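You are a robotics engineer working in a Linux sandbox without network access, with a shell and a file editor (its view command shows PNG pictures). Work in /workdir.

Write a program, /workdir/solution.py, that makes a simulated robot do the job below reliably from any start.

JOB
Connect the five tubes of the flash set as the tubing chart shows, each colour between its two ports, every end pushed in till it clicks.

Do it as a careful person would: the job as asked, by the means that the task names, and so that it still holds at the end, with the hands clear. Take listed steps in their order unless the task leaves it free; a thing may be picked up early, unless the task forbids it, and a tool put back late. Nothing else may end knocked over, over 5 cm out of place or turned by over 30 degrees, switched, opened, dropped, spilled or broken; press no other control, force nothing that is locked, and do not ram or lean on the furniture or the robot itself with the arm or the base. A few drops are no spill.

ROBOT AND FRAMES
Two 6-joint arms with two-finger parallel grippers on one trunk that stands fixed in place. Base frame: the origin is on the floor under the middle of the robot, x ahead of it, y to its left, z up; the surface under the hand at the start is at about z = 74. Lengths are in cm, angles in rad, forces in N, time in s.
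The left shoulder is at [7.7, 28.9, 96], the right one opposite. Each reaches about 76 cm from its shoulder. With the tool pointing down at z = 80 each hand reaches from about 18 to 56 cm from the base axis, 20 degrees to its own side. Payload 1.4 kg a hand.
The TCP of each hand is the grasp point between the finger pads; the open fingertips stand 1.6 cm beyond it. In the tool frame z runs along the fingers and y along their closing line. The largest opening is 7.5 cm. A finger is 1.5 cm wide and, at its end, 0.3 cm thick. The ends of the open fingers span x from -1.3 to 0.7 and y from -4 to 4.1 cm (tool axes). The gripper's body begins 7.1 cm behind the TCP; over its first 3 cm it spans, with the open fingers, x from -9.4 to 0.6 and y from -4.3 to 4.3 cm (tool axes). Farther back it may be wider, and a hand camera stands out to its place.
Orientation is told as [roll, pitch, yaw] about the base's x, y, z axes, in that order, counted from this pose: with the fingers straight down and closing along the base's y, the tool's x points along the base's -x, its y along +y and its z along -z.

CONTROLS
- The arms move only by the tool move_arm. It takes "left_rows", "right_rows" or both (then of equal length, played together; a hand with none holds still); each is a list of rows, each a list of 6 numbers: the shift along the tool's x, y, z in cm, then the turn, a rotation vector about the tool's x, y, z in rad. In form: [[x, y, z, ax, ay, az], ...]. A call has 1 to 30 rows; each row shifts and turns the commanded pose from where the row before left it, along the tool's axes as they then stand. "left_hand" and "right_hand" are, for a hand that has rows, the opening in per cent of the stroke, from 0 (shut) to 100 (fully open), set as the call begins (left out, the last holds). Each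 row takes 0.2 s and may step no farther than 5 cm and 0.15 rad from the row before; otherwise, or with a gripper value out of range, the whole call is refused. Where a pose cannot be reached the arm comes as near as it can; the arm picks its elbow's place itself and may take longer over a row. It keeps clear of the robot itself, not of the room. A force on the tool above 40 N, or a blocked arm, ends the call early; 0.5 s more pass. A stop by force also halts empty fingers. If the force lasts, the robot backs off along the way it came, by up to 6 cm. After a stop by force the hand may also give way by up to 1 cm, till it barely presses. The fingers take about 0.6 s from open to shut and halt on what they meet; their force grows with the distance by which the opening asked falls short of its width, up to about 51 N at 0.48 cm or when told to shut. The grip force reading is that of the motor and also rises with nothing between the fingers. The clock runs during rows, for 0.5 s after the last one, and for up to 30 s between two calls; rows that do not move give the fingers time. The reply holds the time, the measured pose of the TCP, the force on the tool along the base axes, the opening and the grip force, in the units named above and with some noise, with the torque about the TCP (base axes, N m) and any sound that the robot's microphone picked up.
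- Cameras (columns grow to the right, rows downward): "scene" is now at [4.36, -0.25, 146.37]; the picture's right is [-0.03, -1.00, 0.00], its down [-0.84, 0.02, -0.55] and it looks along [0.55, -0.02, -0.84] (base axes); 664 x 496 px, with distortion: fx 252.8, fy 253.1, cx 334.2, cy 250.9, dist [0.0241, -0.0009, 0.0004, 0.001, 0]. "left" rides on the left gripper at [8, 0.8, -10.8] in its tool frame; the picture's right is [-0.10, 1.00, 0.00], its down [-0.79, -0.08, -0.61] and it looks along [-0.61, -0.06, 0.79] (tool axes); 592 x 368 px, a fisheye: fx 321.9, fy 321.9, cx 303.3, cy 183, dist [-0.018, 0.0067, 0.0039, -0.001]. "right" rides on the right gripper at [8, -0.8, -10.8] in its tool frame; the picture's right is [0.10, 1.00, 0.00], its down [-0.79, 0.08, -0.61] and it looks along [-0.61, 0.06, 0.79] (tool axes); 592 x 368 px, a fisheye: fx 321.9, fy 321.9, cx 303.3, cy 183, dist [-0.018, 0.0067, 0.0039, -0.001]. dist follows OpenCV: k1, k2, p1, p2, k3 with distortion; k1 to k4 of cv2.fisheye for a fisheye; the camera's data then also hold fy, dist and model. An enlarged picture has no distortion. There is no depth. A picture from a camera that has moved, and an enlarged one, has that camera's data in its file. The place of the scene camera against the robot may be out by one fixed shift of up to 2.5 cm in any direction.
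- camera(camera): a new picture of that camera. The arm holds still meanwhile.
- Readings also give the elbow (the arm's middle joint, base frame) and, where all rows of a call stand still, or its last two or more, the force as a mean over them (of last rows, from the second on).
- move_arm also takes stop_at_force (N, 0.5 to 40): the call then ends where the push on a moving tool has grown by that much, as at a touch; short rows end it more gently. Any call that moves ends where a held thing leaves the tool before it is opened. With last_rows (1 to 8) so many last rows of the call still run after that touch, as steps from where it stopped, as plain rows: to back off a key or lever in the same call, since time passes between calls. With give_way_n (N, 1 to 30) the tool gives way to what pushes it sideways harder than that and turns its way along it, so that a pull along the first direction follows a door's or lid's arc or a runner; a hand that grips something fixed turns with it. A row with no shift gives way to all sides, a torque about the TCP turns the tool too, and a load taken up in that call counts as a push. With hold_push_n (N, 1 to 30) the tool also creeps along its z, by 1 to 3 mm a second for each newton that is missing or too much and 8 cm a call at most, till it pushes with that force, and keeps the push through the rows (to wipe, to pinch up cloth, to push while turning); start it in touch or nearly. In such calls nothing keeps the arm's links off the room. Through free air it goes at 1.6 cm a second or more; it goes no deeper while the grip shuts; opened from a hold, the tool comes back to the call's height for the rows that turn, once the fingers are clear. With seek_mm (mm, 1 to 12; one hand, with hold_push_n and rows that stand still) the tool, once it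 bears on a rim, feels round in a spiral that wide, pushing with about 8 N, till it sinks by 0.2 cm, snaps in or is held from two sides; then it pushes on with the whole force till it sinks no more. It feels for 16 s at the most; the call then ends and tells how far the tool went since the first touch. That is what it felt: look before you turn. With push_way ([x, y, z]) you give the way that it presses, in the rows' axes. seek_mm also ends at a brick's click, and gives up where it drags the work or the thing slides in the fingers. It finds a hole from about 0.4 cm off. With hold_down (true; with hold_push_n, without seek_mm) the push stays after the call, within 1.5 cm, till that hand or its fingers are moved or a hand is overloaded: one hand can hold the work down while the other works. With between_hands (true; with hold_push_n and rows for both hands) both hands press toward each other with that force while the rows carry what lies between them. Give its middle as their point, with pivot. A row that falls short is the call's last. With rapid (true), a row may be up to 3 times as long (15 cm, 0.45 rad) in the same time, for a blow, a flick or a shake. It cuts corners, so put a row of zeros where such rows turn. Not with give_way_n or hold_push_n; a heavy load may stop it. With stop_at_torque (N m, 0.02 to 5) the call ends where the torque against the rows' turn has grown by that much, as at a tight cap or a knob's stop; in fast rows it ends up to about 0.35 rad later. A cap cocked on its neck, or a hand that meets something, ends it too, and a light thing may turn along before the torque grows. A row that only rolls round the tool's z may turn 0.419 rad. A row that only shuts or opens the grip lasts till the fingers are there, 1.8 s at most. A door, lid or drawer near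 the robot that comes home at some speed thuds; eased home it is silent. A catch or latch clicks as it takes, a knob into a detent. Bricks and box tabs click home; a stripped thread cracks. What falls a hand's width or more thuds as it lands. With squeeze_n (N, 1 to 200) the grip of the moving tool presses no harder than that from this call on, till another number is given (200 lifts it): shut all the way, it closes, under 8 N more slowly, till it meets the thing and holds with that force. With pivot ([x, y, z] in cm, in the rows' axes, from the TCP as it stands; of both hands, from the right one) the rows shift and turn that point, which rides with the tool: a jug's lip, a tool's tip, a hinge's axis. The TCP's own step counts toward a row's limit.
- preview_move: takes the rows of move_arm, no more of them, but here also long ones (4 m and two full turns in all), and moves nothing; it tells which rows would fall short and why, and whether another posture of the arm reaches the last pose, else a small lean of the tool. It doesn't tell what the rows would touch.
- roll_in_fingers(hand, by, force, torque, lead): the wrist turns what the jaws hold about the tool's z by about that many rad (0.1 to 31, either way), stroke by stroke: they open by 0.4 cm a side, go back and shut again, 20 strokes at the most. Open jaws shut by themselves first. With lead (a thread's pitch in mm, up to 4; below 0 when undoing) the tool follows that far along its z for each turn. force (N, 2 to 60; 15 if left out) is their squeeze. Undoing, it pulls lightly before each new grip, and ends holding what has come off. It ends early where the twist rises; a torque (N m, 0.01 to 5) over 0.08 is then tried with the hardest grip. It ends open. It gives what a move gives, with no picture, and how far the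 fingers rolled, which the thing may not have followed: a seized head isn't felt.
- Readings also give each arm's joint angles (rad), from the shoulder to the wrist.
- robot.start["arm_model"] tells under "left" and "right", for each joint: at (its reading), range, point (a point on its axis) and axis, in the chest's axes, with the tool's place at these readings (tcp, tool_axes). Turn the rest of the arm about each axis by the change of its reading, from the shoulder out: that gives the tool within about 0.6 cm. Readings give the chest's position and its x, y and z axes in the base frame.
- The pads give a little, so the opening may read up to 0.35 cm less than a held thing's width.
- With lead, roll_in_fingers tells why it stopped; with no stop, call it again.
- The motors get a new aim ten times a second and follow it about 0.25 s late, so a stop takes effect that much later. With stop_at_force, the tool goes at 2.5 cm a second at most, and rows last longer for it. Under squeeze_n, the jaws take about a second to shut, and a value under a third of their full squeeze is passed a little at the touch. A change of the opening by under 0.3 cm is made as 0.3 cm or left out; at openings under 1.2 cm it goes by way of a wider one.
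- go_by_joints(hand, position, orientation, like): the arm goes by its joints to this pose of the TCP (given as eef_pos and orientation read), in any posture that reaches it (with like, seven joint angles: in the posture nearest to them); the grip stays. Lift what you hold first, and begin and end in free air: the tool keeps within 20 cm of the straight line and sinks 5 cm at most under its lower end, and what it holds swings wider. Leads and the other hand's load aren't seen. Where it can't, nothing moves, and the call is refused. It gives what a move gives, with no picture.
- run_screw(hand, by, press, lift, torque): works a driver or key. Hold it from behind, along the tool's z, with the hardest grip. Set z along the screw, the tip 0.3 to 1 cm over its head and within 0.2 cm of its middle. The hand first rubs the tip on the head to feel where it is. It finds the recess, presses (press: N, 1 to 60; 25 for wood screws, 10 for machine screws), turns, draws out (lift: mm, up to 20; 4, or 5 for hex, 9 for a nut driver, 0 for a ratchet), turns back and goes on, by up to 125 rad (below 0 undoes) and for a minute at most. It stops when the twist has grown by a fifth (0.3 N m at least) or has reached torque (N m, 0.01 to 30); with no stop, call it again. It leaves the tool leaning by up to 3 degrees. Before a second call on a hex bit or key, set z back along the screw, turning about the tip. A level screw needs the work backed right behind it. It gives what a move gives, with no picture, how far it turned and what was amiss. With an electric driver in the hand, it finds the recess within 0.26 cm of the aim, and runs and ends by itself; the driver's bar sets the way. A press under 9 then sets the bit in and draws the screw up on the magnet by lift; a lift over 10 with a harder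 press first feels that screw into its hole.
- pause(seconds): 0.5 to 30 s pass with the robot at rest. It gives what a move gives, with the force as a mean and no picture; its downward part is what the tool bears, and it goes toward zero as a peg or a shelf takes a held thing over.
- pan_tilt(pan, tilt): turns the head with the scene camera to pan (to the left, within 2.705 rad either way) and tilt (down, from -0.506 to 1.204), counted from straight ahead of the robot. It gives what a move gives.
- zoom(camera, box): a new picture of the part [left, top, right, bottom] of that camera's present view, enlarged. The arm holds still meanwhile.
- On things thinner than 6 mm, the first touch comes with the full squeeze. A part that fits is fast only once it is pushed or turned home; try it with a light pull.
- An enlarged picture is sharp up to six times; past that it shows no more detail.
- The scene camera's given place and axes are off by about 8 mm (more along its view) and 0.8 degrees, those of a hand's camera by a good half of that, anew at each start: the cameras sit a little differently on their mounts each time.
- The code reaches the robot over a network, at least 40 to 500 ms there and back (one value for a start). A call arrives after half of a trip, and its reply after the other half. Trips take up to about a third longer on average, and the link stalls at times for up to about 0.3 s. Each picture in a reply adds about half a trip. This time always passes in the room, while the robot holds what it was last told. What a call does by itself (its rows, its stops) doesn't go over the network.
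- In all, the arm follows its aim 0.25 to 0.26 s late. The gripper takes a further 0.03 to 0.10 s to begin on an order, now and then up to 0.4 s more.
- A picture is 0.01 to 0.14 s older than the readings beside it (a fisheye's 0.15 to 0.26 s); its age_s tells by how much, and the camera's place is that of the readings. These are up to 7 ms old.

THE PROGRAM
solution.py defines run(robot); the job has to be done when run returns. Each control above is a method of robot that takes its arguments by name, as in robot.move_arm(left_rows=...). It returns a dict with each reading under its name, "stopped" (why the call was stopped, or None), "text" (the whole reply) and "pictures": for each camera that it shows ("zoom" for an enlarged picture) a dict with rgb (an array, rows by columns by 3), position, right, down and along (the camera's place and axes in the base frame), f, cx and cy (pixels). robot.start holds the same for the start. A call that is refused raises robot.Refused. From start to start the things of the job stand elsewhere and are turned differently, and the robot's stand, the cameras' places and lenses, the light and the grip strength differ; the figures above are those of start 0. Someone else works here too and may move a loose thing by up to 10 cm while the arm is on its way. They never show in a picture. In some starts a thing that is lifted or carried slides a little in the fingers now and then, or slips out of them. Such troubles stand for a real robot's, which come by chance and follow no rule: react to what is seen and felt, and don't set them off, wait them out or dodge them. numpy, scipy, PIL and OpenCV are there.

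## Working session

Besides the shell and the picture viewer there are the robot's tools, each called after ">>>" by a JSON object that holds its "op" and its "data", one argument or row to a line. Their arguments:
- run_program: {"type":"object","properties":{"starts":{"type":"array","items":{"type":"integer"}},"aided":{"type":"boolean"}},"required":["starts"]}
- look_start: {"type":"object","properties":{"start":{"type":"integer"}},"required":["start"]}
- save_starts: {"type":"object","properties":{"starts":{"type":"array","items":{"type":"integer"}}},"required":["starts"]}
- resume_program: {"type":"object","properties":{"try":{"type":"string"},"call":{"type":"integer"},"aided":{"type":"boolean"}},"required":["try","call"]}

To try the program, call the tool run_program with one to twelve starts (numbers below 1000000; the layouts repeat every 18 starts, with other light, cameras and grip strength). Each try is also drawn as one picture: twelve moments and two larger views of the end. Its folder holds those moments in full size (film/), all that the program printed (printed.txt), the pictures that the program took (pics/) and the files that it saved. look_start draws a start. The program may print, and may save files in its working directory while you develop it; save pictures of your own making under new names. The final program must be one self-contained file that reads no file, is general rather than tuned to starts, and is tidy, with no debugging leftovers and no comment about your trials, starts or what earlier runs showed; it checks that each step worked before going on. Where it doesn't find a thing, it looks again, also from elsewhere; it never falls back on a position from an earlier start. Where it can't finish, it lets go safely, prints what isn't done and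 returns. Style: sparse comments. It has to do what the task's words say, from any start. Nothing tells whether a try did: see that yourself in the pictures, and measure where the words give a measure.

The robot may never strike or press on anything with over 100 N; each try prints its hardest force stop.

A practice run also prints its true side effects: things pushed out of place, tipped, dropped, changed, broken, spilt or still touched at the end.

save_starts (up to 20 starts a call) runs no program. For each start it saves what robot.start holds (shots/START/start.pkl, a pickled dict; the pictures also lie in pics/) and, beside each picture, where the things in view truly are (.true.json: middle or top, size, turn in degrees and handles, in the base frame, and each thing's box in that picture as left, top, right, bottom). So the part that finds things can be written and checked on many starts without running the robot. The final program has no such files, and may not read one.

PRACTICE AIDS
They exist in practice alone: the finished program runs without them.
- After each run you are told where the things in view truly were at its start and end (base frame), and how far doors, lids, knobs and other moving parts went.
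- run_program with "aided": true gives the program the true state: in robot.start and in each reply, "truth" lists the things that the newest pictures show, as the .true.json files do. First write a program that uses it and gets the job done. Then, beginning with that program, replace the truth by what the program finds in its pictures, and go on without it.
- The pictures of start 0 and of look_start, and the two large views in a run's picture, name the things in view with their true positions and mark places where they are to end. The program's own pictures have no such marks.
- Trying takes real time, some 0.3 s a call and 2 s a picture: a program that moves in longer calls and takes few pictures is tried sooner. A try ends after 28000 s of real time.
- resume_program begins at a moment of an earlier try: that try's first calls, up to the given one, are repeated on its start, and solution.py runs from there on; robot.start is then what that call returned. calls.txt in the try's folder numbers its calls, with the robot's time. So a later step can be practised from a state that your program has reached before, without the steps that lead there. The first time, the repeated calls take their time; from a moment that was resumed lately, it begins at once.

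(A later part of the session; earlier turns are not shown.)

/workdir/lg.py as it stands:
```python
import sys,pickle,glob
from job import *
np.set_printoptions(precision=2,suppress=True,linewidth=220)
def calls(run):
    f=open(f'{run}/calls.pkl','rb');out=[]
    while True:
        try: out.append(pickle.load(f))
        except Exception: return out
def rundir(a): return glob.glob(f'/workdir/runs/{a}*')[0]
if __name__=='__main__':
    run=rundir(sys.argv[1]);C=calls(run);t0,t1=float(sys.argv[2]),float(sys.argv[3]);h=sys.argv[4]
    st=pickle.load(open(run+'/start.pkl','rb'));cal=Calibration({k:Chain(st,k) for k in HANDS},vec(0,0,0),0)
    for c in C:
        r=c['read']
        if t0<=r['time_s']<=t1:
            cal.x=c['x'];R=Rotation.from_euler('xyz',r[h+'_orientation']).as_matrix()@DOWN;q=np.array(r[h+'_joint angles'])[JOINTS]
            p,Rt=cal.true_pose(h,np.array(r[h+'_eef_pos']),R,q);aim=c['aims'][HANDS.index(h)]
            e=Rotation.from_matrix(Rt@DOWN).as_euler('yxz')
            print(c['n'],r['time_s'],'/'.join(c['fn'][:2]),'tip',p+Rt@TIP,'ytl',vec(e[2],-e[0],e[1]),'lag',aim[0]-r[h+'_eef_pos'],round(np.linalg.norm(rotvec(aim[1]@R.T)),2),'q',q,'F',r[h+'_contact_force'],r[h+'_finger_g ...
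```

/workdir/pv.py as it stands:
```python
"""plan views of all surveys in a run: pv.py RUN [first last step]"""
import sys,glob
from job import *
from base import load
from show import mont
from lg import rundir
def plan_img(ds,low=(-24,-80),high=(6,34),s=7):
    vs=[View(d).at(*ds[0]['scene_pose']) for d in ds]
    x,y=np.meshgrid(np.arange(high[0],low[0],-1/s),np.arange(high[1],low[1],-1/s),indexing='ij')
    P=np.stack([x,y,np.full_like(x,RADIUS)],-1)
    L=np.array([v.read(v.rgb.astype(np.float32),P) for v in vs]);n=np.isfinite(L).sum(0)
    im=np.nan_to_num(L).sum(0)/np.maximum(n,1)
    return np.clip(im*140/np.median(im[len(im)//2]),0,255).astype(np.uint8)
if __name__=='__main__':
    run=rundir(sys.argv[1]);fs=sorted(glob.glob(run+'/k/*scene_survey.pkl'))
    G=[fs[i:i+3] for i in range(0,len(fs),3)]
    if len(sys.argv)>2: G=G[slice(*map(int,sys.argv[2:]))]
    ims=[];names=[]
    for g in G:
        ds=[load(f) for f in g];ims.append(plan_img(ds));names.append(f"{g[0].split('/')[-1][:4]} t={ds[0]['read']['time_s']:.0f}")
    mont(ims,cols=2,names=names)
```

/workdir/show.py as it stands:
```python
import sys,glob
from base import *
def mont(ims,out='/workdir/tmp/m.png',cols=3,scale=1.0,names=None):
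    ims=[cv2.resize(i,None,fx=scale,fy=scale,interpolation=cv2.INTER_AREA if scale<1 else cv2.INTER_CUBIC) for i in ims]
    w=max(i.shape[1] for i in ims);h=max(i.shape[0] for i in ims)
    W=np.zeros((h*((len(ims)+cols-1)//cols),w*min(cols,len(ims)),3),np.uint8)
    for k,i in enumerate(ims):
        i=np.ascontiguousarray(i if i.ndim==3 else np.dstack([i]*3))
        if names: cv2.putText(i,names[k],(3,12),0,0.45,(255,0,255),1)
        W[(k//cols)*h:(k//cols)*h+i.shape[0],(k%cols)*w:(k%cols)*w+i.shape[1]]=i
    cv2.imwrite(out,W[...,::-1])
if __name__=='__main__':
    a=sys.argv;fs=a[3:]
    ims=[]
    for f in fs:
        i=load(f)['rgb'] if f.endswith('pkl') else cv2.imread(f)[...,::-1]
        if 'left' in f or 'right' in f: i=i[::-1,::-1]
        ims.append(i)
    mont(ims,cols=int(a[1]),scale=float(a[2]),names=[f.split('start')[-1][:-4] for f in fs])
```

View /workdir/tmp/m.png

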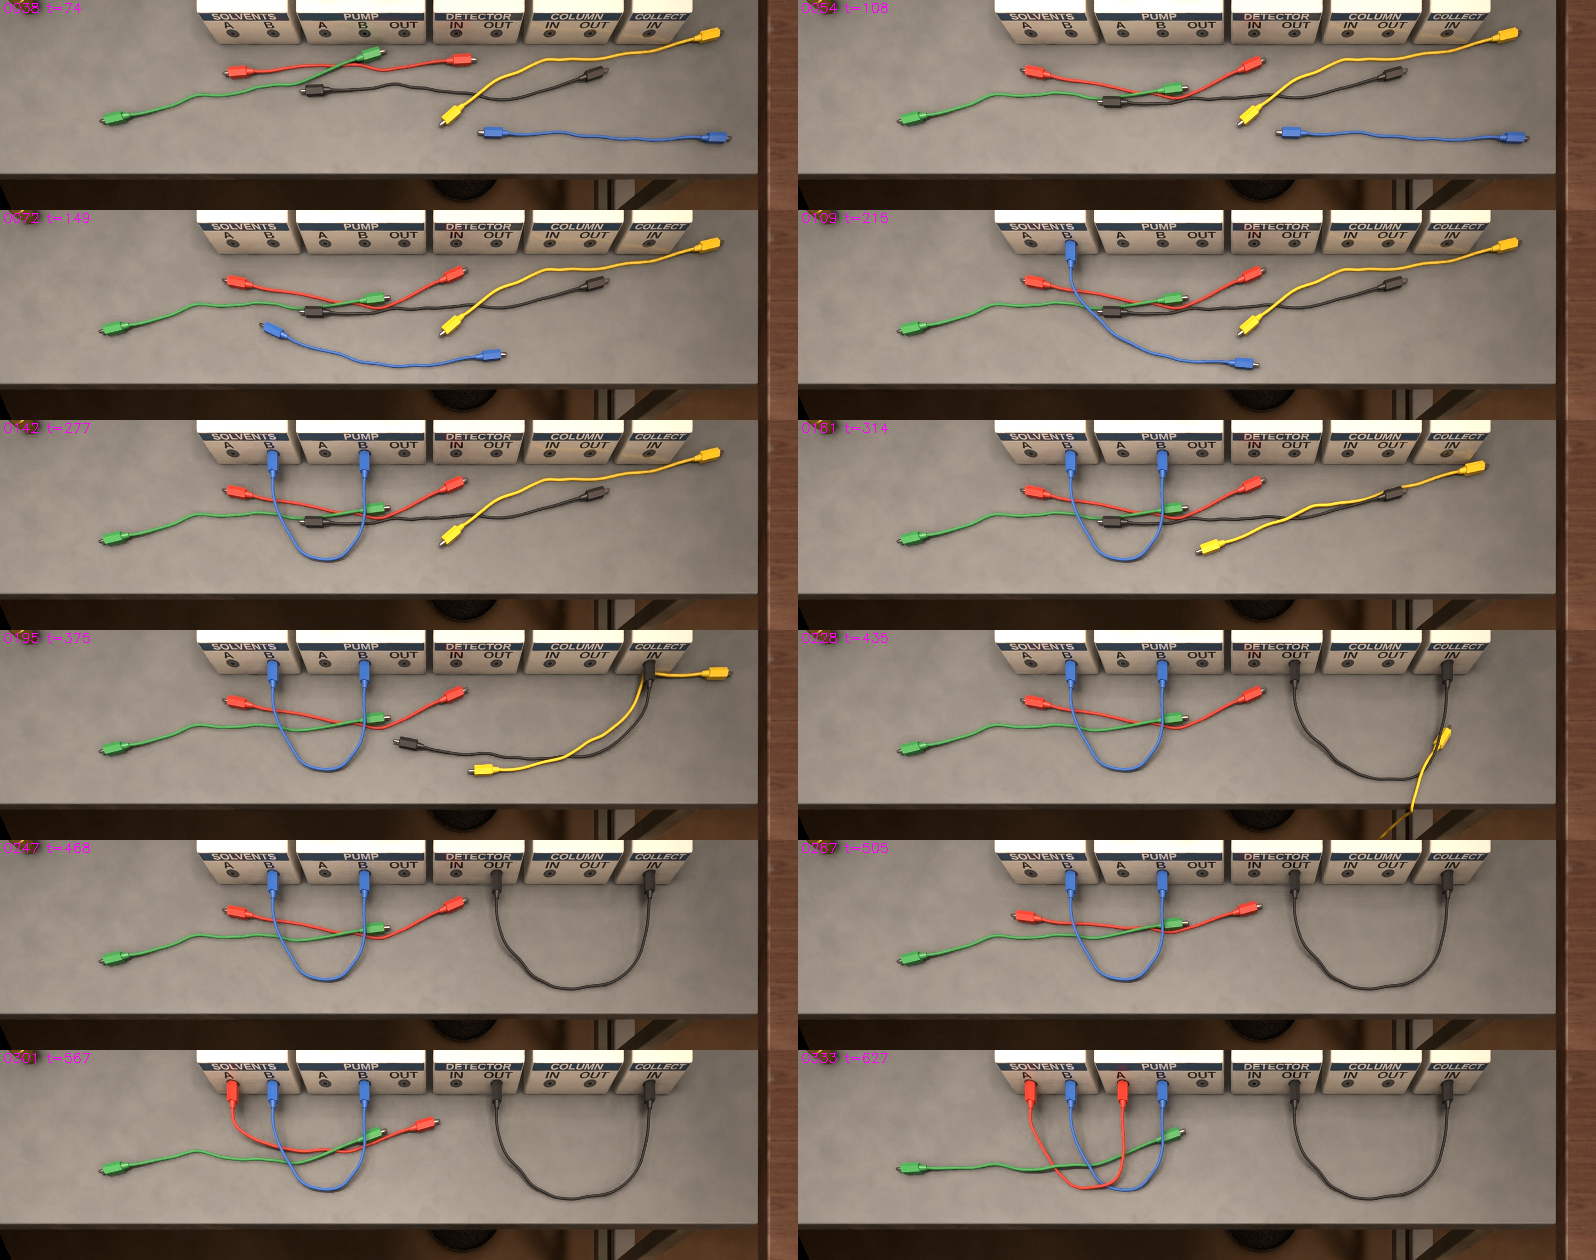

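```bash
cd /workdir; cat runs/012_start1/printed.txt | cut -c1-230 | head -90; python pv.py 012_start1 0 12 1
```

```text
left 7 7 [0.14 0.19 0.27] [52.11 36.93 73.86  0.02] (np.float64(-18.79999999999984), np.float64(-74.30000000000089))

right 7 7 [-0.12  0.42  0.4 ] [52.18 37.26 73.83  0.02] (np.float64(-18.79999999999984), np.float64(-74.30000000000089))

loose red(-10.9,-22.0,-100|0.95) red(-5.4,9.5,78|0.95) blu(-11.4,-35.4,86|0.97) blu(-12.8,-67.3,-92|0.97) bla(-6.9,-14.5,86|0.90) bla(-3.0,-54.6,-80|0.87) yel(-6.6,-60.9,-95|0.89) yel(-1.9,-21.9,86|0.84) gre(-5.3,0.4,91|0.96) gre(
 red:conn 0.3 blu:shif 4.8 bla:shif -0.9 yel:shif 21.3 gre:rake 1.2
[66] right shift black b0.3 [ -3.06 -54.28  -1.4    0.2 ] [ -9.91 -55.02  -1.19] seen -0.06,0.12,-0.05|0.76 down [-0.07 -0.05  0.4 ] F7 gap 1.22
loose red(-10.9,-22.0,-100|0.95) red(-5.4,9.5,78|0.94) blu(-12.8,-67.3,-92|0.97) blu(-11.4,-35.4,85|0.91) bla(-10.2,-55.7,-74|0.89) bla(-6.9,-16.2,80|0.89) yel(-6.6,-60.9,-95|0.89) yel(-1.9,-21.9,86|0.83) gre(-5.3,0.4,91|0.96) gre
 red:conn 0.3 blu:shif 12.0 bla:conn 3.5 yel:shif 15.5 gre:rake 1.2
[100] left connect red b0.3 [-10.82 -21.72  -1.74   0.  ] PUMP A seen -0.07,-0.33,-0.04|0.97 down [0.02 0.   0.16] F4 gap 1.35
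   held [-0.1  -0.   -0.04] p 0.3 y -0.6|0.50 err [ 0.02  0.   -0.04] room 0.7 push [0.14 0.37 0.6  0.74 0.86 0.95 1.4 ] ['snap'] [-11.   1. -10.]
loose red(-5.0,10.6,54|0.97) blu(-12.8,-67.3,-92|0.97) blu(-11.4,-35.4,85|0.91) bla(-6.8,-16.2,80|0.89) bla(-10.2,-55.7,-74|0.89) yel(-6.6,-60.9,-96|0.89) yel(-1.9,-21.8,86|0.85) gre(-5.3,0.4,92|0.96) gre(-1.0,-37.3,-82|0.93)
 red:conn -3.8 blu:shif 11.6 bla:conn 3.5 yel:shif 15.5 gre:rake 1.2
[157] left connect red b0.3 [-5.18 10.35  0.94  0.  ] SOLVENTS A seen -0.20,0.14,-0.02|0.97 down [ 0.04 -0.02  0.19] F5 gap 1.35
   held [-0.03 -0.01 -0.08] p 0.6 y 0.2|0.53 err [-0.02 -0.02 -0.04] room 0.8 push [0.03 0.22 0.42 0.61 0.7  0.84 0.9  1.33] ['snap'] [-18.  -0.   5.]
loose blu(-12.8,-67.3,-92|0.97) blu(-11.3,-35.4,85|0.91) bla(-10.2,-55.7,-74|0.89) bla(-6.8,-16.2,80|0.89) yel(-6.6,-60.9,-96|0.90) yel(-1.9,-21.9,86|0.84) gre(-1.0,-37.2,-82|0.93) gre(-5.3,0.4,92|0.80)
 blu:shif 11.6 bla:conn 3.5 yel:shif 15.5 gre:rake 1.2
[211] left rake green b3.3 [ -0.45 -33.9   -1.57   0.4 ] [ -6.5  -33.9   -1.57] down [ 0.18 -0.02  0.32] [-1.1   0.86  3.96]
loose blu(-12.8,-67.3,-92|0.97) blu(-11.4,-35.4,85|0.92) bla(-10.2,-55.8,-75|0.89) bla(-6.9,-16.2,79|0.85) yel(-2.3,-22.5,61|0.91) yel(-6.6,-60.7,-86|0.89) gre(-7.0,-37.5,-87|0.93) gre(-5.3,0.2,88|0.78)
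 blu:shif 11.5 bla:conn 4.5 yel:shif 6.3 gre:pull 14.4
[242] right connect black b0.3 [-10.26 -55.47  -1.3    0.  ] COLLECT IN seen -0.02,0.03,-0.03|0.79 down [-0.01 -0.    0.14] F4 gap 1.35
   held [ 0.08  0.02 -0.1 ] p -0.2 y -0.9|0.47 err [-0.06  0.12 -0.01] room 0.7 push [0.14 0.31 0.57 0.78 0.88 1.33] ['snap'] [-13.   1.  -6.]
loose blu(-12.8,-67.3,-92|0.97) blu(-11.4,-35.4,85|0.93) bla(-8.4,-24.3,75|0.82) yel(-2.3,-22.6,61|0.91) yel(-6.6,-60.7,-86|0.89) gre(-6.9,-37.5,-88|0.93) gre(-5.3,0.2,88|0.79)
 blu:shif 5.3 bla:shif -0.8 yel:shif 13.2 gre:pull 12.1
[298] left shift black b3.3 [ -9.41 -27.56   1.32   0.  ] [-12.57 -28.23   1.09] seen 0.10,-0.02,0.00|0.87 down [0.03 0.03 0.13] F7 gap 0.51
loose blu(-11.4,-35.4,85|0.97) blu(-12.8,-67.3,-92|0.97) bla(-11.0,-25.3,73|0.93) yel(-2.3,-22.5,61|0.91) yel(-6.6,-60.7,-86|0.89) gre(-6.9,-37.5,-88|0.92) gre(-5.3,0.2,88|0.79)
 blu:shif 12.7 bla:conn -3.2 yel:pull -0.0 gre:pull 11.7
[336] right connect black b0.3 [-11.09 -25.6    1.28   0.  ] DETECTOR OUT seen -0.06,0.11,0.03|0.96 down [-0.02 -0.11  0.24] F4 gap 1.35
   held [ 0.2   0.02 -0.08] p -0.5 y -0.4|0.45 err [-0.01 -0.02 -0.04] room 0.9 push [0.21 0.41 0.64 0.85 0.99 1.46] ['snap'] [-12.   2.  -4.]
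loose blu(-11.4,-35.4,85|0.97) blu(-12.8,-67.3,-92|0.97) yel(-2.3,-22.6,61|0.91) yel(-6.6,-60.7,-86|0.89) gre(-6.9,-37.5,-88|0.84) gre(-5.3,0.2,88|0.79)
 blu:shif 4.3 yel:shif 6.2 gre:pull 11.3
[391] left shift blue b0.3 [-11.43 -35.67  -1.66   0.  ] [-11.19 -23.56  -2.06] seen 0.01,-0.25,-0.01|0.92 down [-0.03  0.04  0.2 ] F6 gap 1.37
loose blu(-11.1,-22.9,67|0.97) blu(-14.2,-54.4,-88|0.92) yel(-2.3,-22.5,61|0.91) yel(-6.6,-60.7,-86|0.87) gre(-6.9,-37.5,-88|0.85) gre(-5.3,0.2,88|0.79)
 blu:conn 1.6 yel:pull -0.0 gre:pull 11.8
[426] left pull yellow b3.3 [ -4.03 -25.55   1.01  -0.2 ] [ -4.3  -29.54   1.29] seen 0.08,-0.05,0.00|0.84 down [-0.07  0.05  0.27] F8 gap 0.51
loose blu(-11.1,-22.9,67|0.97) blu(-14.2,-54.4,-87|0.92) yel(-6.5,-61.8,-57|0.93) yel(-3.3,-25.9,62|0.92) gre(-7.6,-38.3,-93|0.89) gre(-5.3,-1.1,84|0.84)
 blu:conn 1.6 yel:conn 12.1 gre:pull 11.0
[461] left connect blue b0.3 [-11.19 -23.2    1.17   0.  ] SOLVENTS B seen -0.13,0.01,0.02|0.97 down [-0.03  0.04  0.2 ] F6 gap 1.35
   held [ 0.01 -0.   -0.08] p -0.2 y -0.3|0.51 err [ 0.01 -0.03 -0.05] room 0.8 push [0.1  0.24 0.43 0.63 0.76 0.86 1.26] ['snap'] [-15.   0.  -6.]
loose blu(-20.4,-6.2,190|0.00) yel(-6.5,-61.8,-57|0.93) yel(-3.3,-25.9,62|0.92) gre(-7.6,-38.3,-92|0.85) gre(-5.3,-1.1,84|0.84)
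 blu:pull -8.5 yel:conn 12.1 gre:pull 10.9
[518] left pull blue b3.3 [-17.18  -5.63   0.15   0.  ] [-7.65  1.66  0.55] seen -0.02,0.10,0.00|0.73 down [ 0.04 -0.01  0.31] F8 gap 0.21
loose blu(-20.4,-2.6,200|0.00) yel(-6.5,-61.8,-57|0.93) yel(-3.3,-25.9,62|0.92) gre(-7.6,-38.3,-93|0.85) gre(-5.3,-1.1,83|0.78)
 blu:pull -6.8 yel:conn 12.1 gre:pull 10.9
[544] left pull blue b3.3 [-17.26  -1.42   0.31   0.  ] [-8.97  7.26  0.71] seen 0.00,-0.00,0.00|0.70 down [-0.07 -0.04  0.27] F14 gap 0.21
(SOLVENTS B out 0.19)loose blu(-20.5,0.2,204|0.00) yel(-6.5,-61.8,-57|0.93) yel(-3.3,-25.9,62|0.92) gre(-7.6,-38.3,-92|0.85) gre(-5.3,-1.1,84|0.74)
 blu:pull -5.3 yel:conn 12.1 gre:pull 10.9
[572] left pull blue b3.3 [-17.46   1.58   0.32   0.  ] [-6.06  5.32  0.34] seen -0.03,0.10,0.00|0.65 down [0.01 0.01 0.32] F10 gap 0.23
(SOLVENTS B out 0.22)loose blu(-20.3,0.4,206|0.00) yel(-6.5,-61.8,-57|0.93) yel(-3.3,-25.9,62|0.92) gre(-7.6,-38.3,-92|0.85) gre(-5.3,-1.1,84|0.73)
 blu:pull -3.4 yel:conn 12.1 gre:pull 10.9
[599] left pull blue b3.3 [-17.35   1.86   0.41   0.  ] [-6.35  6.67  0.42] seen 0.00,-0.00,0.00|0.66 down [-0.05  0.    0.3 ] F11 gap 0.25
(SOLVENTS B out 0.22)loose blu(-20.5,0.6,203|0.00) yel(-6.5,-61.8,-57|0.93) yel(-3.3,-25.9,62|0.93) gre(-7.6,-38.4,-92|0.85) gre(-5.3,-1.1,84|0.70)
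 blu:pull -1.5 yel:conn 12.1 gre:pull 10.9
[627] left pull blue b3.3 [-17.47   1.91   0.44   0.  ] [-6.61  7.02  0.43] seen 0.00,-0.00,0.00|0.61 down [-0.05 -0.    0.31] F11 gap 0.21
(SOLVENTS B out 0.23)loose blu(-20.4,1.1,202|0.00) yel(-6.5,-61.8,-57|0.93) yel(-3.3,-25.9,62|0.92) gre(-7.6,-38.3,-92|0.85) gre(-5.3,-1.1,84|0.68)
 blu:pull 0.4 yel:conn 12.1 gre:pull 10.9
[653] left pull blue b3.3 [-17.36   2.34   0.39   0.  ] [-6.27  6.93  0.39] seen 0.04,-0.09,0.00|0.56 down [-0.07  0.01  0.34] F7 gap 0.23
(SOLVENTS B out 0.23)loose blu(-20.3,1.1,207|0.00) yel(-6.5,-61.8,-57|0.93) yel(-3.3,-25.9,63|0.92) gre(-7.6,-38.3,-93|0.85) gre(-5.2,-1.0,82|0.65)
 blu:pull 2.3 yel:conn 12.1 gre:pull 10.9
[679] left pull blue b3.3 [-17.33   2.55   0.41   0.  ] [-6.33  7.35  0.42] seen 0.04,-0.09,0.00|0.56 down [-0.03 -0.04  0.3 ] F10 gap 0.25
(SOLVENTS B gone)loose blu(-4.3,-3.7,-74|0.96) blu(-16.0,3.2,-156|0.89) yel(-6.5,-61.8,-57|0.93) yel(-3.3,-25.9,62|0.93) gre(-7.6,-38.3,-93|0.86) gre(-5.4,-1.5,81|0.00)
 blu:rake 1.8 yel:conn 12.1 gre:pull 11.0
[706] left rake blue b6.3 [-2.88  2.43  1.57 -0.4 ] [-6.5   2.43  1.57] down [ 0.02 -0.03  0.37] [-4.2  -0.77  6.82]
loose blu(-4.9,-3.5,-64|0.95) blu(-18.8,2.9,-152|0.85) yel(-6.5,-61.8,-57|0.93) yel(-3.3,-25.9,62|0.93) gre(-7.6,-38.3,-93|0.86) gre(-4.8,-1.7,71|0.00)
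 blu:shif 7.4 yel:conn 12.1 gre:pull 11.0
[732] left shift blue b0.8 [-5.26 -2.78 -1.11  0.2 ] [-11.25 -26.53  -1.32] seen -0.58,-0.71,0.42|0.75 down [-0.02 -0.08  0.59] F7 gap 1.33
loose yel(-6.5,-61.8,-58|0.93) yel(-3.3,-25.9,62|0.93) gre(-7.6,-38.0,-94|0.87) gre(-5.5,-0.2,87|0.77)
 yel:conn 12.0 gre:pull 11.1
[766] left pull green b8.3 [ -7.6  -29.7   -1.51   0.  ] [-11.31 -23.77  -1.31] seen 0.10,0.01,0.00|0.76 down [0.07 0.06 0.16] F6 gap 0.27
loose yel(-3.3,-25.7,57|0.93) yel(-6.5,-61.8,-58|0.93) gre(-9.7,-31.8,-79|0.97) gre(-4.3,4.8,71|0.95)
 yel:conn 5.0 gre:shif 9.2
[798] left connect yellow b0.3 [ -3.45 -25.95   1.     0.  ] PUMP OUT seen -0.15,-0.10,-0.00|0.97 down [-0.05  0.07  0.15] F4 gap 1.35
   held [ 0.06 -0.   -0.08] p 0.3 y -0.3|0.55 err [-0.04 -0.1  -0.07] room 0.8 push [-0.03  0.16  0.33  0.53  0.66  0.77  0.86  1.32] ['snap'] [-17.  -1.   4.]
loose yel(-8.7,-56.2,-72|0.89) gre(-4.3,4.8,71|0.95) gre(-9.6,-31.9,-81|0.90)
 yel:pull 0.0 gre:pull 12.5
[853] right pull yellow b3.3 [ -9.73 -52.82  -1.23   0.  ] [-11.05 -49.05  -1.25] seen 0.09,0.03,0.00|0.87 down [ 0.01 -0.    0.18] F8 gap 0.51
loose yel(-9.9,-52.5,-65|0.93) gre(-9.7,-31.8,-79|0.97) gre(-4.3,4.8,71|0.95)
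 yel:conn -3.3 gre:shif 16.4
[884] right connect yellow b0.3 [-10.02 -52.21  -1.14   0.  ] COLUMN IN seen 0.01,0.01,-0.02|0.97 down [0.03 0.01 0.18] F4 gap 1.35
   held [-0.08  0.02 -0.07] p 0.0 y -0.7|0.52 err [-0.02  0.04 -0.06] room 0.7 push [0.03 0.2  0.36 0.5  0.77 0.89 1.   1.43] ['snap'] [-17.   2.   3.]
loose gre(-9.7,-31.8,-79|0.97) gre(-4.3,4.8,71|0.95)
 gre:shif 9.2
[944] right shift green b0.3 [ -9.75 -31.52   1.76   0.  ] [ -7.42 -53.03   1.99] seen 0.06,0.23,-0.03|0.92 down [0.03 0.02 0.22] F4 gap 1.35
loose gre(-7.3,-53.6,-67|0.96) gre(-9.3,-16.8,80|0.96)
 gre:conn 6.5
[981] right connect green b0.3 [ -7.4  -53.34  -1.17   0.  ] COLUMN OUT seen 0.00,-0.01,-0.02|0.97 down [ 0.07 -0.07  0.16] F4 gap 1.35
   held [-0.04  0.02 -0.08] p 1.1 y -0.4|0.46 err [-0.01  0.06 -0.05] room 0.8 rim [0.21 0.32 0.43]
   held [-0.1   0.01 -0.07] p 1.5 y -0.6|0.51 err [ 0.03 -0.05 -0.11] room 0.8 push [0.16 0.44 0.68 0.87 1.34] ['snap'] [-13.  -1.  -2.]
loose gre(-10.2,-20.0,71|0.97)
 gre:conn -3.4
```

View /workdir/tmp/m.png

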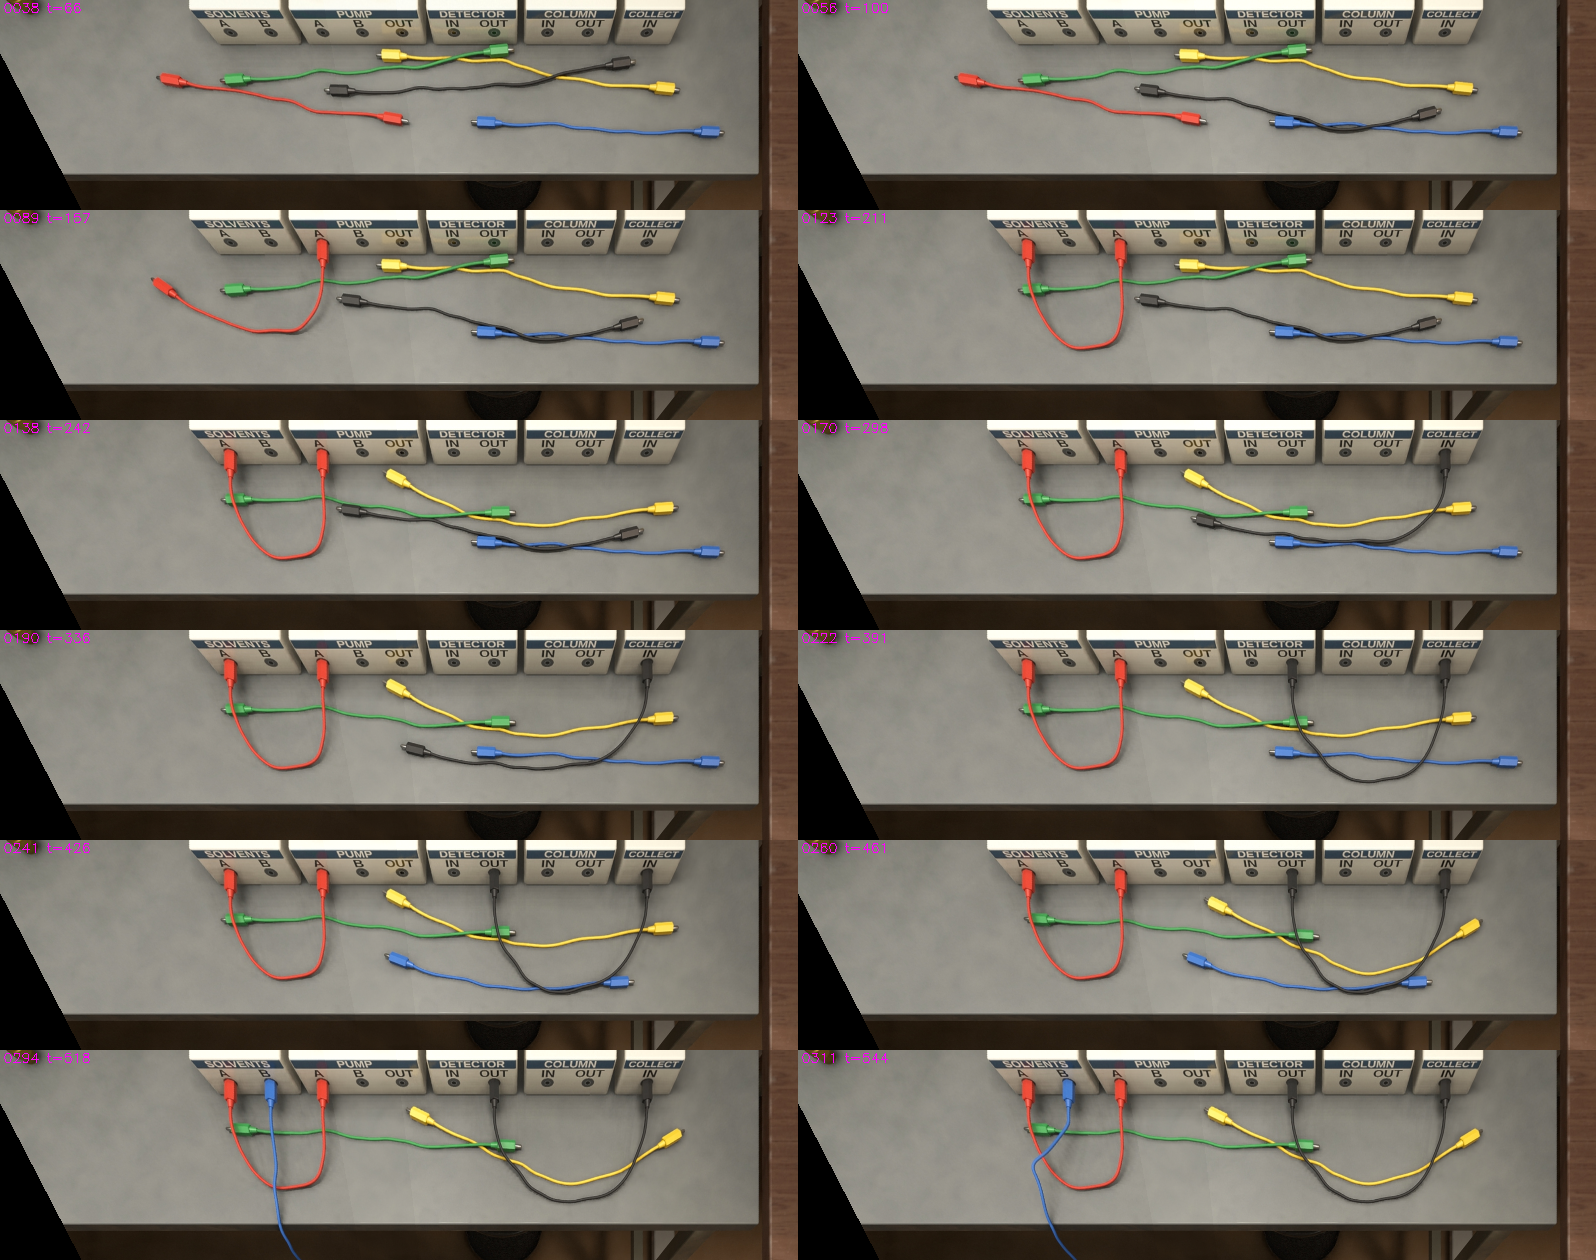

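```bash
cd /workdir; cat runs/012_start1/printed.txt | cut -c1-210 | sed -n 91,135p; which gcc cc g++ clang tcc rustc go as ld; python -V; pip list 2>/dev/null | head -40; nproc; free -m
```

```text
[1047] left connect green b0.3 [-10.27 -20.23   1.23   0.  ] DETECTOR IN seen -0.06,0.02,0.00|0.97 down [ 0.01 -0.02  0.21] F6 gap 1.35
   held [ 0.03 -0.01 -0.05] p -1.3 y 0.1|0.50 err [-0.02  0.03 -0.05] room 0.7 push [0.16 0.36 0.56 0.76 0.94 1.07 1.54] ['snap'] [-15.  -1.  -2.]
loose
loose
loose
(PUMP OUT gone) (DETECTOR IN gone) (COLLECT IN gone) (COLUMN IN gone) (SOLVENTS A gone) (PUMP A gone) (DETECTOR OUT gone) (COLUMN OUT gone)loose red(1.4,1.9,10|0.00) red(-3.2,-11.8,6|0.00) bla(-0.7,-58.2,164|0.
 red:pull -1.0 bla:pull 7.7 yel:rake 1.2 gre:pull 0.5
[1112] left pull red b3.3 [ -6.49 -12.2    0.04   0.  ] [-13.48 -12.45   0.06] seen 0.02,-0.60,0.00|0.86 down [-0.    0.03  0.15] F6 gap 0.17
loose red(-8.8,-14.2,-23|0.91) red(-1.9,1.5,7|0.00) bla(-0.6,-58.2,164|0.63) bla(-7.6,-37.6,45|0.00) yel(0.1,-44.1,-2|0.65) yel(-1.6,-22.9,15|0.00) gre(0.4,-30.7,-0|0.69) gre(-1.7,-49.8,360|0.00)
 red:shif 2.6 bla:pull 7.7 yel:rake 1.2 gre:pull 0.9
[1144] left pull green b7.3 [ -6.83 -31.38   0.27  -0.2 ] [ -8.03 -35.2    0.49] seen 0.03,-0.10,0.00|0.81 down [0.08 0.08 0.34] F4 gap 0.21
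loose red(-8.8,-14.2,-23|0.91) red(-1.9,1.5,7|0.00) bla(-0.6,-58.2,164|0.63) bla(-7.7,-37.7,41|0.00) yel(-0.0,-44.1,-2|0.61) yel(-1.5,-22.8,19|0.00) gre(1.0,-49.8,0|0.00) gre(-2.7,-31.1,17|0.00)
 red:shif 2.6 bla:pull 7.4 yel:rake 1.2 gre:pull 1.7
[1176] right rake yellow b3.3 [ -2.41 -44.1    1.57  -0.4 ] [ -6.5  -44.1    1.57] down [-0.4  -0.26  0.93] [-13.17  -1.15  18.82]
loose red(-8.8,-14.2,-22|0.90) red(-1.9,1.4,6|0.00) bla(-0.6,-58.2,164|0.62) bla(-6.9,-36.9,40|0.00) yel(-1.6,-44.7,5|0.90) yel(-1.6,-22.8,22|0.00) gre(1.4,-50.3,-9|0.00) gre(-3.2,-31.3,15|0.00)
 red:shif 2.6 bla:pull 7.1 yel:shif 7.7 gre:pull 1.8
[1203] left pull green b3.3 [ -6.38 -32.07   0.19  -0.2 ] [ -7.89 -35.78   0.76] seen 0.06,-0.29,0.00|0.86 down [-0.08  0.05  0.3 ] F6 gap 0.23
loose red(-8.8,-14.2,-23|0.90) red(-1.9,1.5,7|0.00) bla(-0.6,-58.2,164|0.63) bla(-7.2,-36.6,49|0.00) yel(-2.6,-48.9,-13|0.85) yel(-1.7,-22.8,22|0.00) gre(1.4,-49.6,7|0.00) gre(-3.3,-31.4,17|0.00)
 red:shif 2.8 bla:pull 7.1 yel:pull 1.5 gre:rake 3.2
[1237] left pull yellow b6.3 [ -7.06 -26.06   0.77   0.  ] [-13.8  -27.92   0.4 ] seen -0.63,0.65,0.00|0.99 down [-0.05  0.03  0.17] F6 gap 0.25
loose red(-8.8,-14.2,-23|0.90) red(-1.9,1.5,7|0.00) bla(-0.6,-58.2,164|0.62) bla(-7.4,-37.2,45|0.00) yel(-3.5,-50.1,-27|0.81) yel(-2.0,-23.2,18|0.00) gre(0.0,-50.0,-169|0.61) gre(-5.0,-49.3,171|0.00)
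 red:shif 3.0 bla:pull 7.1 yel:pull 3.5 gre:rake 12.2
[1271] left shift red b0.3 [ -9.08 -14.1   -0.39   0.  ] [-14.68 -27.03  -1.99] seen -0.96,-0.04,0.00|0.97 down [ 0.01 -0.04  0.23] F6 gap 1.35
loose red(-13.2,-24.7,-97|0.95) red(-1.9,1.8,30|0.00) bla(-0.6,-58.2,164|0.62) bla(-7.4,-37.2,45|0.00) yel(-3.5,-50.1,-26|0.81) yel(-2.0,-23.2,18|0.00) gre(0.1,-50.0,-170|0.62) gre(-5.0,-49.3,171|0.00)
 red:conn 4.0 bla:pull 7.1 yel:pull 3.4 gre:rake 12.2
[1307] left pull yellow b16.3 [-14.8  -39.38  -1.57   0.  ] [-14.82 -32.38  -1.  ] seen -0.90,-0.00,0.00|0.91 down [0.03 0.04 0.31] F6 gap 0.27
loose red(-14.0,-23.9,-91|0.95) red(-2.0,1.7,28|0.00) bla(-0.6,-58.2,164|0.62) bla(-15.6,-36.1,111|0.00) yel(-6.6,-50.9,-47|0.87) yel(0.2,-23.5,-4|0.63) gre(-0.0,-49.6,-11|0.65) gre(-1.8,-30.7,15|0.00)
 red:conn 4.1 bla:pull 0.1 yel:shif 24.1 gre:pull 2.1
[1340] right pull black b11.3 [ -7.27 -57.24  -0.34   0.  ] [-14.18 -58.32   0.01] seen -0.03,-0.09,0.00|0.71 down [ 0.08 -0.1   0.17] F6 gap 0.23
loose red(-14.0,-23.8,-91|0.95) red(-2.0,1.7,28|0.00) bla(-7.6,-59.8,16|0.92) bla(-18.6,-28.1,90|0.00) yel(-6.5,-51.0,-46|0.87) yel(0.2,-23.5,-2|0.60) gre(-0.0,-49.6,-10|0.65) gre(-1.9,-30.7,16|0.00)
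 red:conn 4.1 bla:conn 6.9 yel:rake 1.2 gre:pull 2.1
[1369] left rake yellow b3.3 [ -2.31 -23.4   -1.57   0.4 ] [ -6.5  -23.4   -1.57] down [-0.67  0.25  1.31] [-16.53  -0.19  23.81]
loose red(-14.1,-23.8,-91|0.95) red(-2.0,1.7,28|0.00) bla(-7.6,-59.8,16|0.93) bla(-18.6,-28.1,90|0.00) yel(-6.5,-51.0,-46|0.87) yel(-1.2,-23.0,-8|0.82) gre(1.4,-49.5,-2|0.00) gre(-3.2,-31.2,13|0.00)
 red:conn 4.1 bla:conn 7.0 yel:conn 14.7 gre:pull 2.3
[1397] right pull green b9.3 [ -7.37 -46.94  -0.53   0.  ] [-11.   -40.96  -0.6 ] seen -0.40,-0.69,0.00|0.96 down [-0.05 -0.03  0.09] F9 gap 0.17
loose red(-14.0,-23.8,-91|0.95) red(-2.0,1.7,28|0.00) bla(-7.6,-59.8,9|0.94) bla(-18.6,-27.5,90|0.00) yel(-1.2,-23.0,-1|0.92) yel(-7.2,-50.3,-45|0.90) gre(-4.4,-44.7,-17|0.90) gre(-1.4,-30.7,8|0.00)
 red:conn 4.1 bla:conn 6.8 yel:conn 14.1 gre:conn 19.6
[1434] left connect red b0.3 [-14.04 -23.54  -1.59   0.  ] PUMP A seen -0.86,-0.27,0.01|0.97 down [ 0.03 -0.1   0.23] F6 gap 1.35
   held [ 0.   -0.01 -0.  ] p 4.4 y -0.8|0.53 err [-0.   -0.07 -0.05] room 1.0 push [0.19 0.39 0.55 0.71 0.79 0.92 1.04 1.45] ['snap'] [-25.   1.  11.]
(PUMP A gone)loose red(0.9,-11.3,12|0.00) red(-3.3,1.3,30|0.00) bla(-7.6,-59.8,9|0.95) bla(-18.6,-27.5,90|0.00) yel(-1.2,-23.0,-1|0.92) yel(-7.2,-50.3,-45|0.89) gre(-4.4,-44.7,-17|0.89) gre(-1.4,-30.7,8|0.00)
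 red:pull -0.7 bla:conn 6.0 yel:conn 14.1 gre:conn 19.6
[1489] left pull red b5.3 [-7.85 -1.37  0.6   0.  ] [-14.82  -2.05   0.28] seen -0.22,0.33,0.00|0.85 down [0.03 0.04 0.18] F6 gap 0.27
loose red(-7.8,0.2,-1|0.97) red(-1.8,-11.8,18|0.00) bla(-7.6,-59.8,9|0.95) bla(-18.6,-27.5,90|0.00) yel(-1.2,-23.0,-1|0.92) yel(-7.2,-50.3,-45|0.90) gre(-4.4,-44.7,-17|0.90) gre(-1.5,-30.7,8|0.00)
 red:shif 5.1 bla:conn 6.0 yel:conn 14.1 gre:conn 19.6
[1518] left shift red b3.3 [-11.12   0.2    0.06   0.  ] [-12.29  13.65   1.96] seen -0.00,0.00,0.00|0.87 down [-0.06  0.01  0.22] F7 gap 1.23
Python 3.13.15
2
               total        used        free      shared  buff/cache   available
Mem:            3984         329        3437          13         446        3655
Swap:              0           0           0which: no gcc in (/usr/local/sbin:/usr/local/bin:/usr/sbin:/usr/bin:/sbin:/bin)
which: no cc in (/usr/local/sbin:/usr/local/bin:/usr/sbin:/usr/bin:/sbin:/bin)
which: no g++ in (/usr/local/sbin:/usr/local/bin:/usr/sbin:/usr/bin:/sbin:/bin)
which: no clang in (/usr/local/sbin:/usr/local/bin:/usr/sbin:/usr/bin:/sbin:/bin)
which: no tcc in (/usr/local/sbin:/usr/local/bin:/usr/sbin:/usr/bin:/sbin:/bin)
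which: no rustc in (/usr/local/sbin:/usr/local/bin:/usr/sbin:/usr/bin:/sbin:/bin)
which: no go in (/usr/local/sbin:/usr/local/bin:/usr/sbin:/usr/bin:/sbin:/bin)
which: no as in (/usr/local/sbin:/usr/local/bin:/usr/sbin:/usr/bin:/sbin:/bin)
which: no ld in (/usr/local/sbin:/usr/local/bin:/usr/sbin:/usr/bin:/sbin:/bin)
```

```bash
cd /workdir; cat base.py | head -40; cat show.py; cat t22.py; ls runs; du -sh runs/* | tail -12; df -h /workdir | tail -1; ls shots
```

```text
import numpy as np, cv2, pickle, time, os, sys, json
from scipy.spatial.transform import Rotation as Rot
R0=np.diag([-1.,1.,-1.])
def ori(rpy): return Rot.from_euler('xyz',rpy).as_matrix()@R0
def rpy_of(R): return Rot.from_matrix(R@R0.T).as_euler('xyz')
def rot(v): return cv2.Rodrigues(np.asarray(v,float))[0]
def rvec(R): return Rot.from_matrix(R).as_rotvec()
def unit(v): v=np.asarray(v,float); return v/np.linalg.norm(v)
def yt(yaw,tilt): return rot([0,0,yaw])@rot([0,-tilt,0])@R0
def rows_to(p,R,p1,R1,step=4.0,turn=0.13):
    rv=rvec(R.T@R1)
    n=int(max(1,np.ceil(np.linalg.norm(p1-p)/step),np.ceil(np.linalg.norm(rv)/turn)))
    out=[];Rc=R
    for i in range(n):
        out.append(list(Rc.T@(p1-p)/n)+list(rv/n)); Rc=Rc@rot(rv/n)
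    return [[float(v) for v in r] for r in out]
J=[0,1,3,4,5,6]
class Kin:
    def __init__(s,st,h):
        m=st['arm_model'][h]
        s.at=np.array(m['at'])[J];s.rng=np.array(m['range'])[J]
        s.pt=np.array(m['point'])[J]+np.array(st['chest position']);s.ax=np.array([unit(a) for a in np.array(m['axis'])[J]])
        s.tcp=np.array(m['tcp'])+np.array(st['chest position']);s.R=Rot.from_matrix(np.array(m['tool_axes']).T).as_matrix()
    def fk(s,q,full=False):
        R=np.eye(3);t=np.zeros(3);P=[];A=[]
        for i in range(6):
            P.append(R@s.pt[i]+t);A.append(R@s.ax[i])
            Ri=rot(s.ax[i]*(q[i]-s.at[i]))
            t=R@(s.pt[i]-Ri@s.pt[i])+t;R=R@Ri
        p=R@s.tcp+t
        if full: return p,R@s.R,np.array(P),np.array(A)
        return p,R@s.R
    def ik(s,p,R,q=None,it=60):
        q=s.at.copy() if q is None else np.array(q,float)
        for k in range(it):
            p0,Rc,P,A=s.fk(q,True)
            e=np.r_[p-p0,20*cv2.Rodrigues(R@Rc.T)[0].ravel()]
            if np.linalg.norm(e)<0.01:break
            Jm=np.vstack([np.cross(A,p0-P).T,20*A.T])
            dq=np.linalg.solve(Jm.T@Jm+0.5*np.eye(6),Jm.T@e)
import sys,glob
from base import *
def mont(ims,out='/workdir/tmp/m.png',cols=3,scale=1.0,names=None):
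    ims=[cv2.resize(i,None,fx=scale,fy=scale,interpolation=cv2.INTER_AREA if scale<1 else cv2.INTER_CUBIC) for i in ims]
    w=max(i.shape[1] for i in ims);h=max(i.shape[0] for i in ims)
    W=np.zeros((h*((len(ims)+cols-1)//cols),w*min(cols,len(ims)),3),np.uint8)
    for k,i in enumerate(ims):
        i=np.ascontiguousarray(i if i.ndim==3 else np.dstack([i]*3))
        if names: cv2.putText(i,names[k],(3,12),0,0.45,(255,0,255),1)
        W[(k//cols)*h:(k//cols)*h+i.shape[0],(k%cols)*w:(k%cols)*w+i.shape[1]]=i
    cv2.imwrite(out,W[...,::-1])
if __name__=='__main__':
    a=sys.argv;fs=a[3:]
    ims=[]
    for f in fs:
        i=load(f)['rgb'] if f.endswith('pkl') else cv2.imread(f)[...,::-1]
        if 'left' in f or 'right' in f: i=i[::-1,::-1]
        ims.append(i)
    mont(ims,cols=int(a[1]),scale=float(a[2]),names=[f.split('start')[-1][:-4] for f in fs])
"""offline planner: t22.py L | RUN first last step"""
from dev import *
import glob
from base import load
from lg import rundir
class R: pass
def cases():
    if sys.argv[1]=='L':
        Y0=[26.75,36.75,26.75,21.75,21.75,36.75,31.75,26.75,26.75]
        for s,(vs,tr) in enumerate(pickle.load(open('tmp/sv.pkl','rb'))):
            yield s,pickle.load(open(f'shots/{s}/start.pkl','rb')),vs,set(),np.r_[53.5 if s==1 else 48.5,Y0[s],74,np.zeros(37)],{}
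    else:
        run=rundir(sys.argv[1]);fs=sorted(glob.glob(run+'/k/*scene_survey.pkl'));G=[fs[i:i+3] for i in range(0,len(fs),3)]
        for g in G[slice(*map(int,sys.argv[2:]))]:
            ds=[load(f) for f in g];yield int(ds[0]['read']['time_s']),pickle.load(open(run+'/start.pkl','rb')),[View(d).at(*ds[0]['scene_pose']) for d in ds],ds[0]['filled'],ds[0]['x'],ds[0]['tries'] if os.environ.get('TR') else {}
def job(st,vs,filled,x,tries):
    r=R();r.start=st;j=Job(r)
    j.rig.calibration=Calibration({a.hand:a.chain for a in j.rig.arms},vec(0,0,74),0);j.rig.calibration.x=x
    j.overview=lambda:vs;j.scene_pose=vs[0].R,vs[0].t;j.filled=set(filled)
    j.planner=Planner(j.rig.arms,(-18.8,-74.2));j.planner.tries.update(tries);return j
if __name__=='__main__':
  for name,*a in cases():
    j=job(*a);P=j.planner
    print(name,end=' ');t0=time.time();j.survey();t1=time.time();st=P.choose()
    print('  ->',*((st.arm.hand,st.kind,st.hold.plug.colour,'b',st.hold.behind,st.start[[0,1,3,5]],st.end if isinstance(st.end,str) else st.end[[0,1,3]]) if st else [None]),f'({t1-t0:.1f}+{time.time()-t1:.1f}s)')
002_start9
003_start0
004_start0
004_start1
004_start2
004_start3
004_start4
004_start5
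004_start6
004_start7
004_start8
005_start3
006_start4
007_start4
008_start4
009_start4
010_start4
011_start0
011_start2
011_start3
011_start4
012_start0
012_start1
012_start2
012_start5
18M	runs/007_start4
15M	runs/008_start4
106M	runs/009_start4
4.7M	runs/010_start4
71M	runs/011_start0
106M	runs/011_start2
77M	runs/011_start3
68M	runs/011_start4
92M	runs/012_start0
152M	runs/012_start1
93M	runs/012_start2
77M	runs/012_start5
/dev/vda        252G  2.5G   79G   4% /
0
1
10
11
12
13
14
15
16
17
2
3
4
5
6
7
8
9
```

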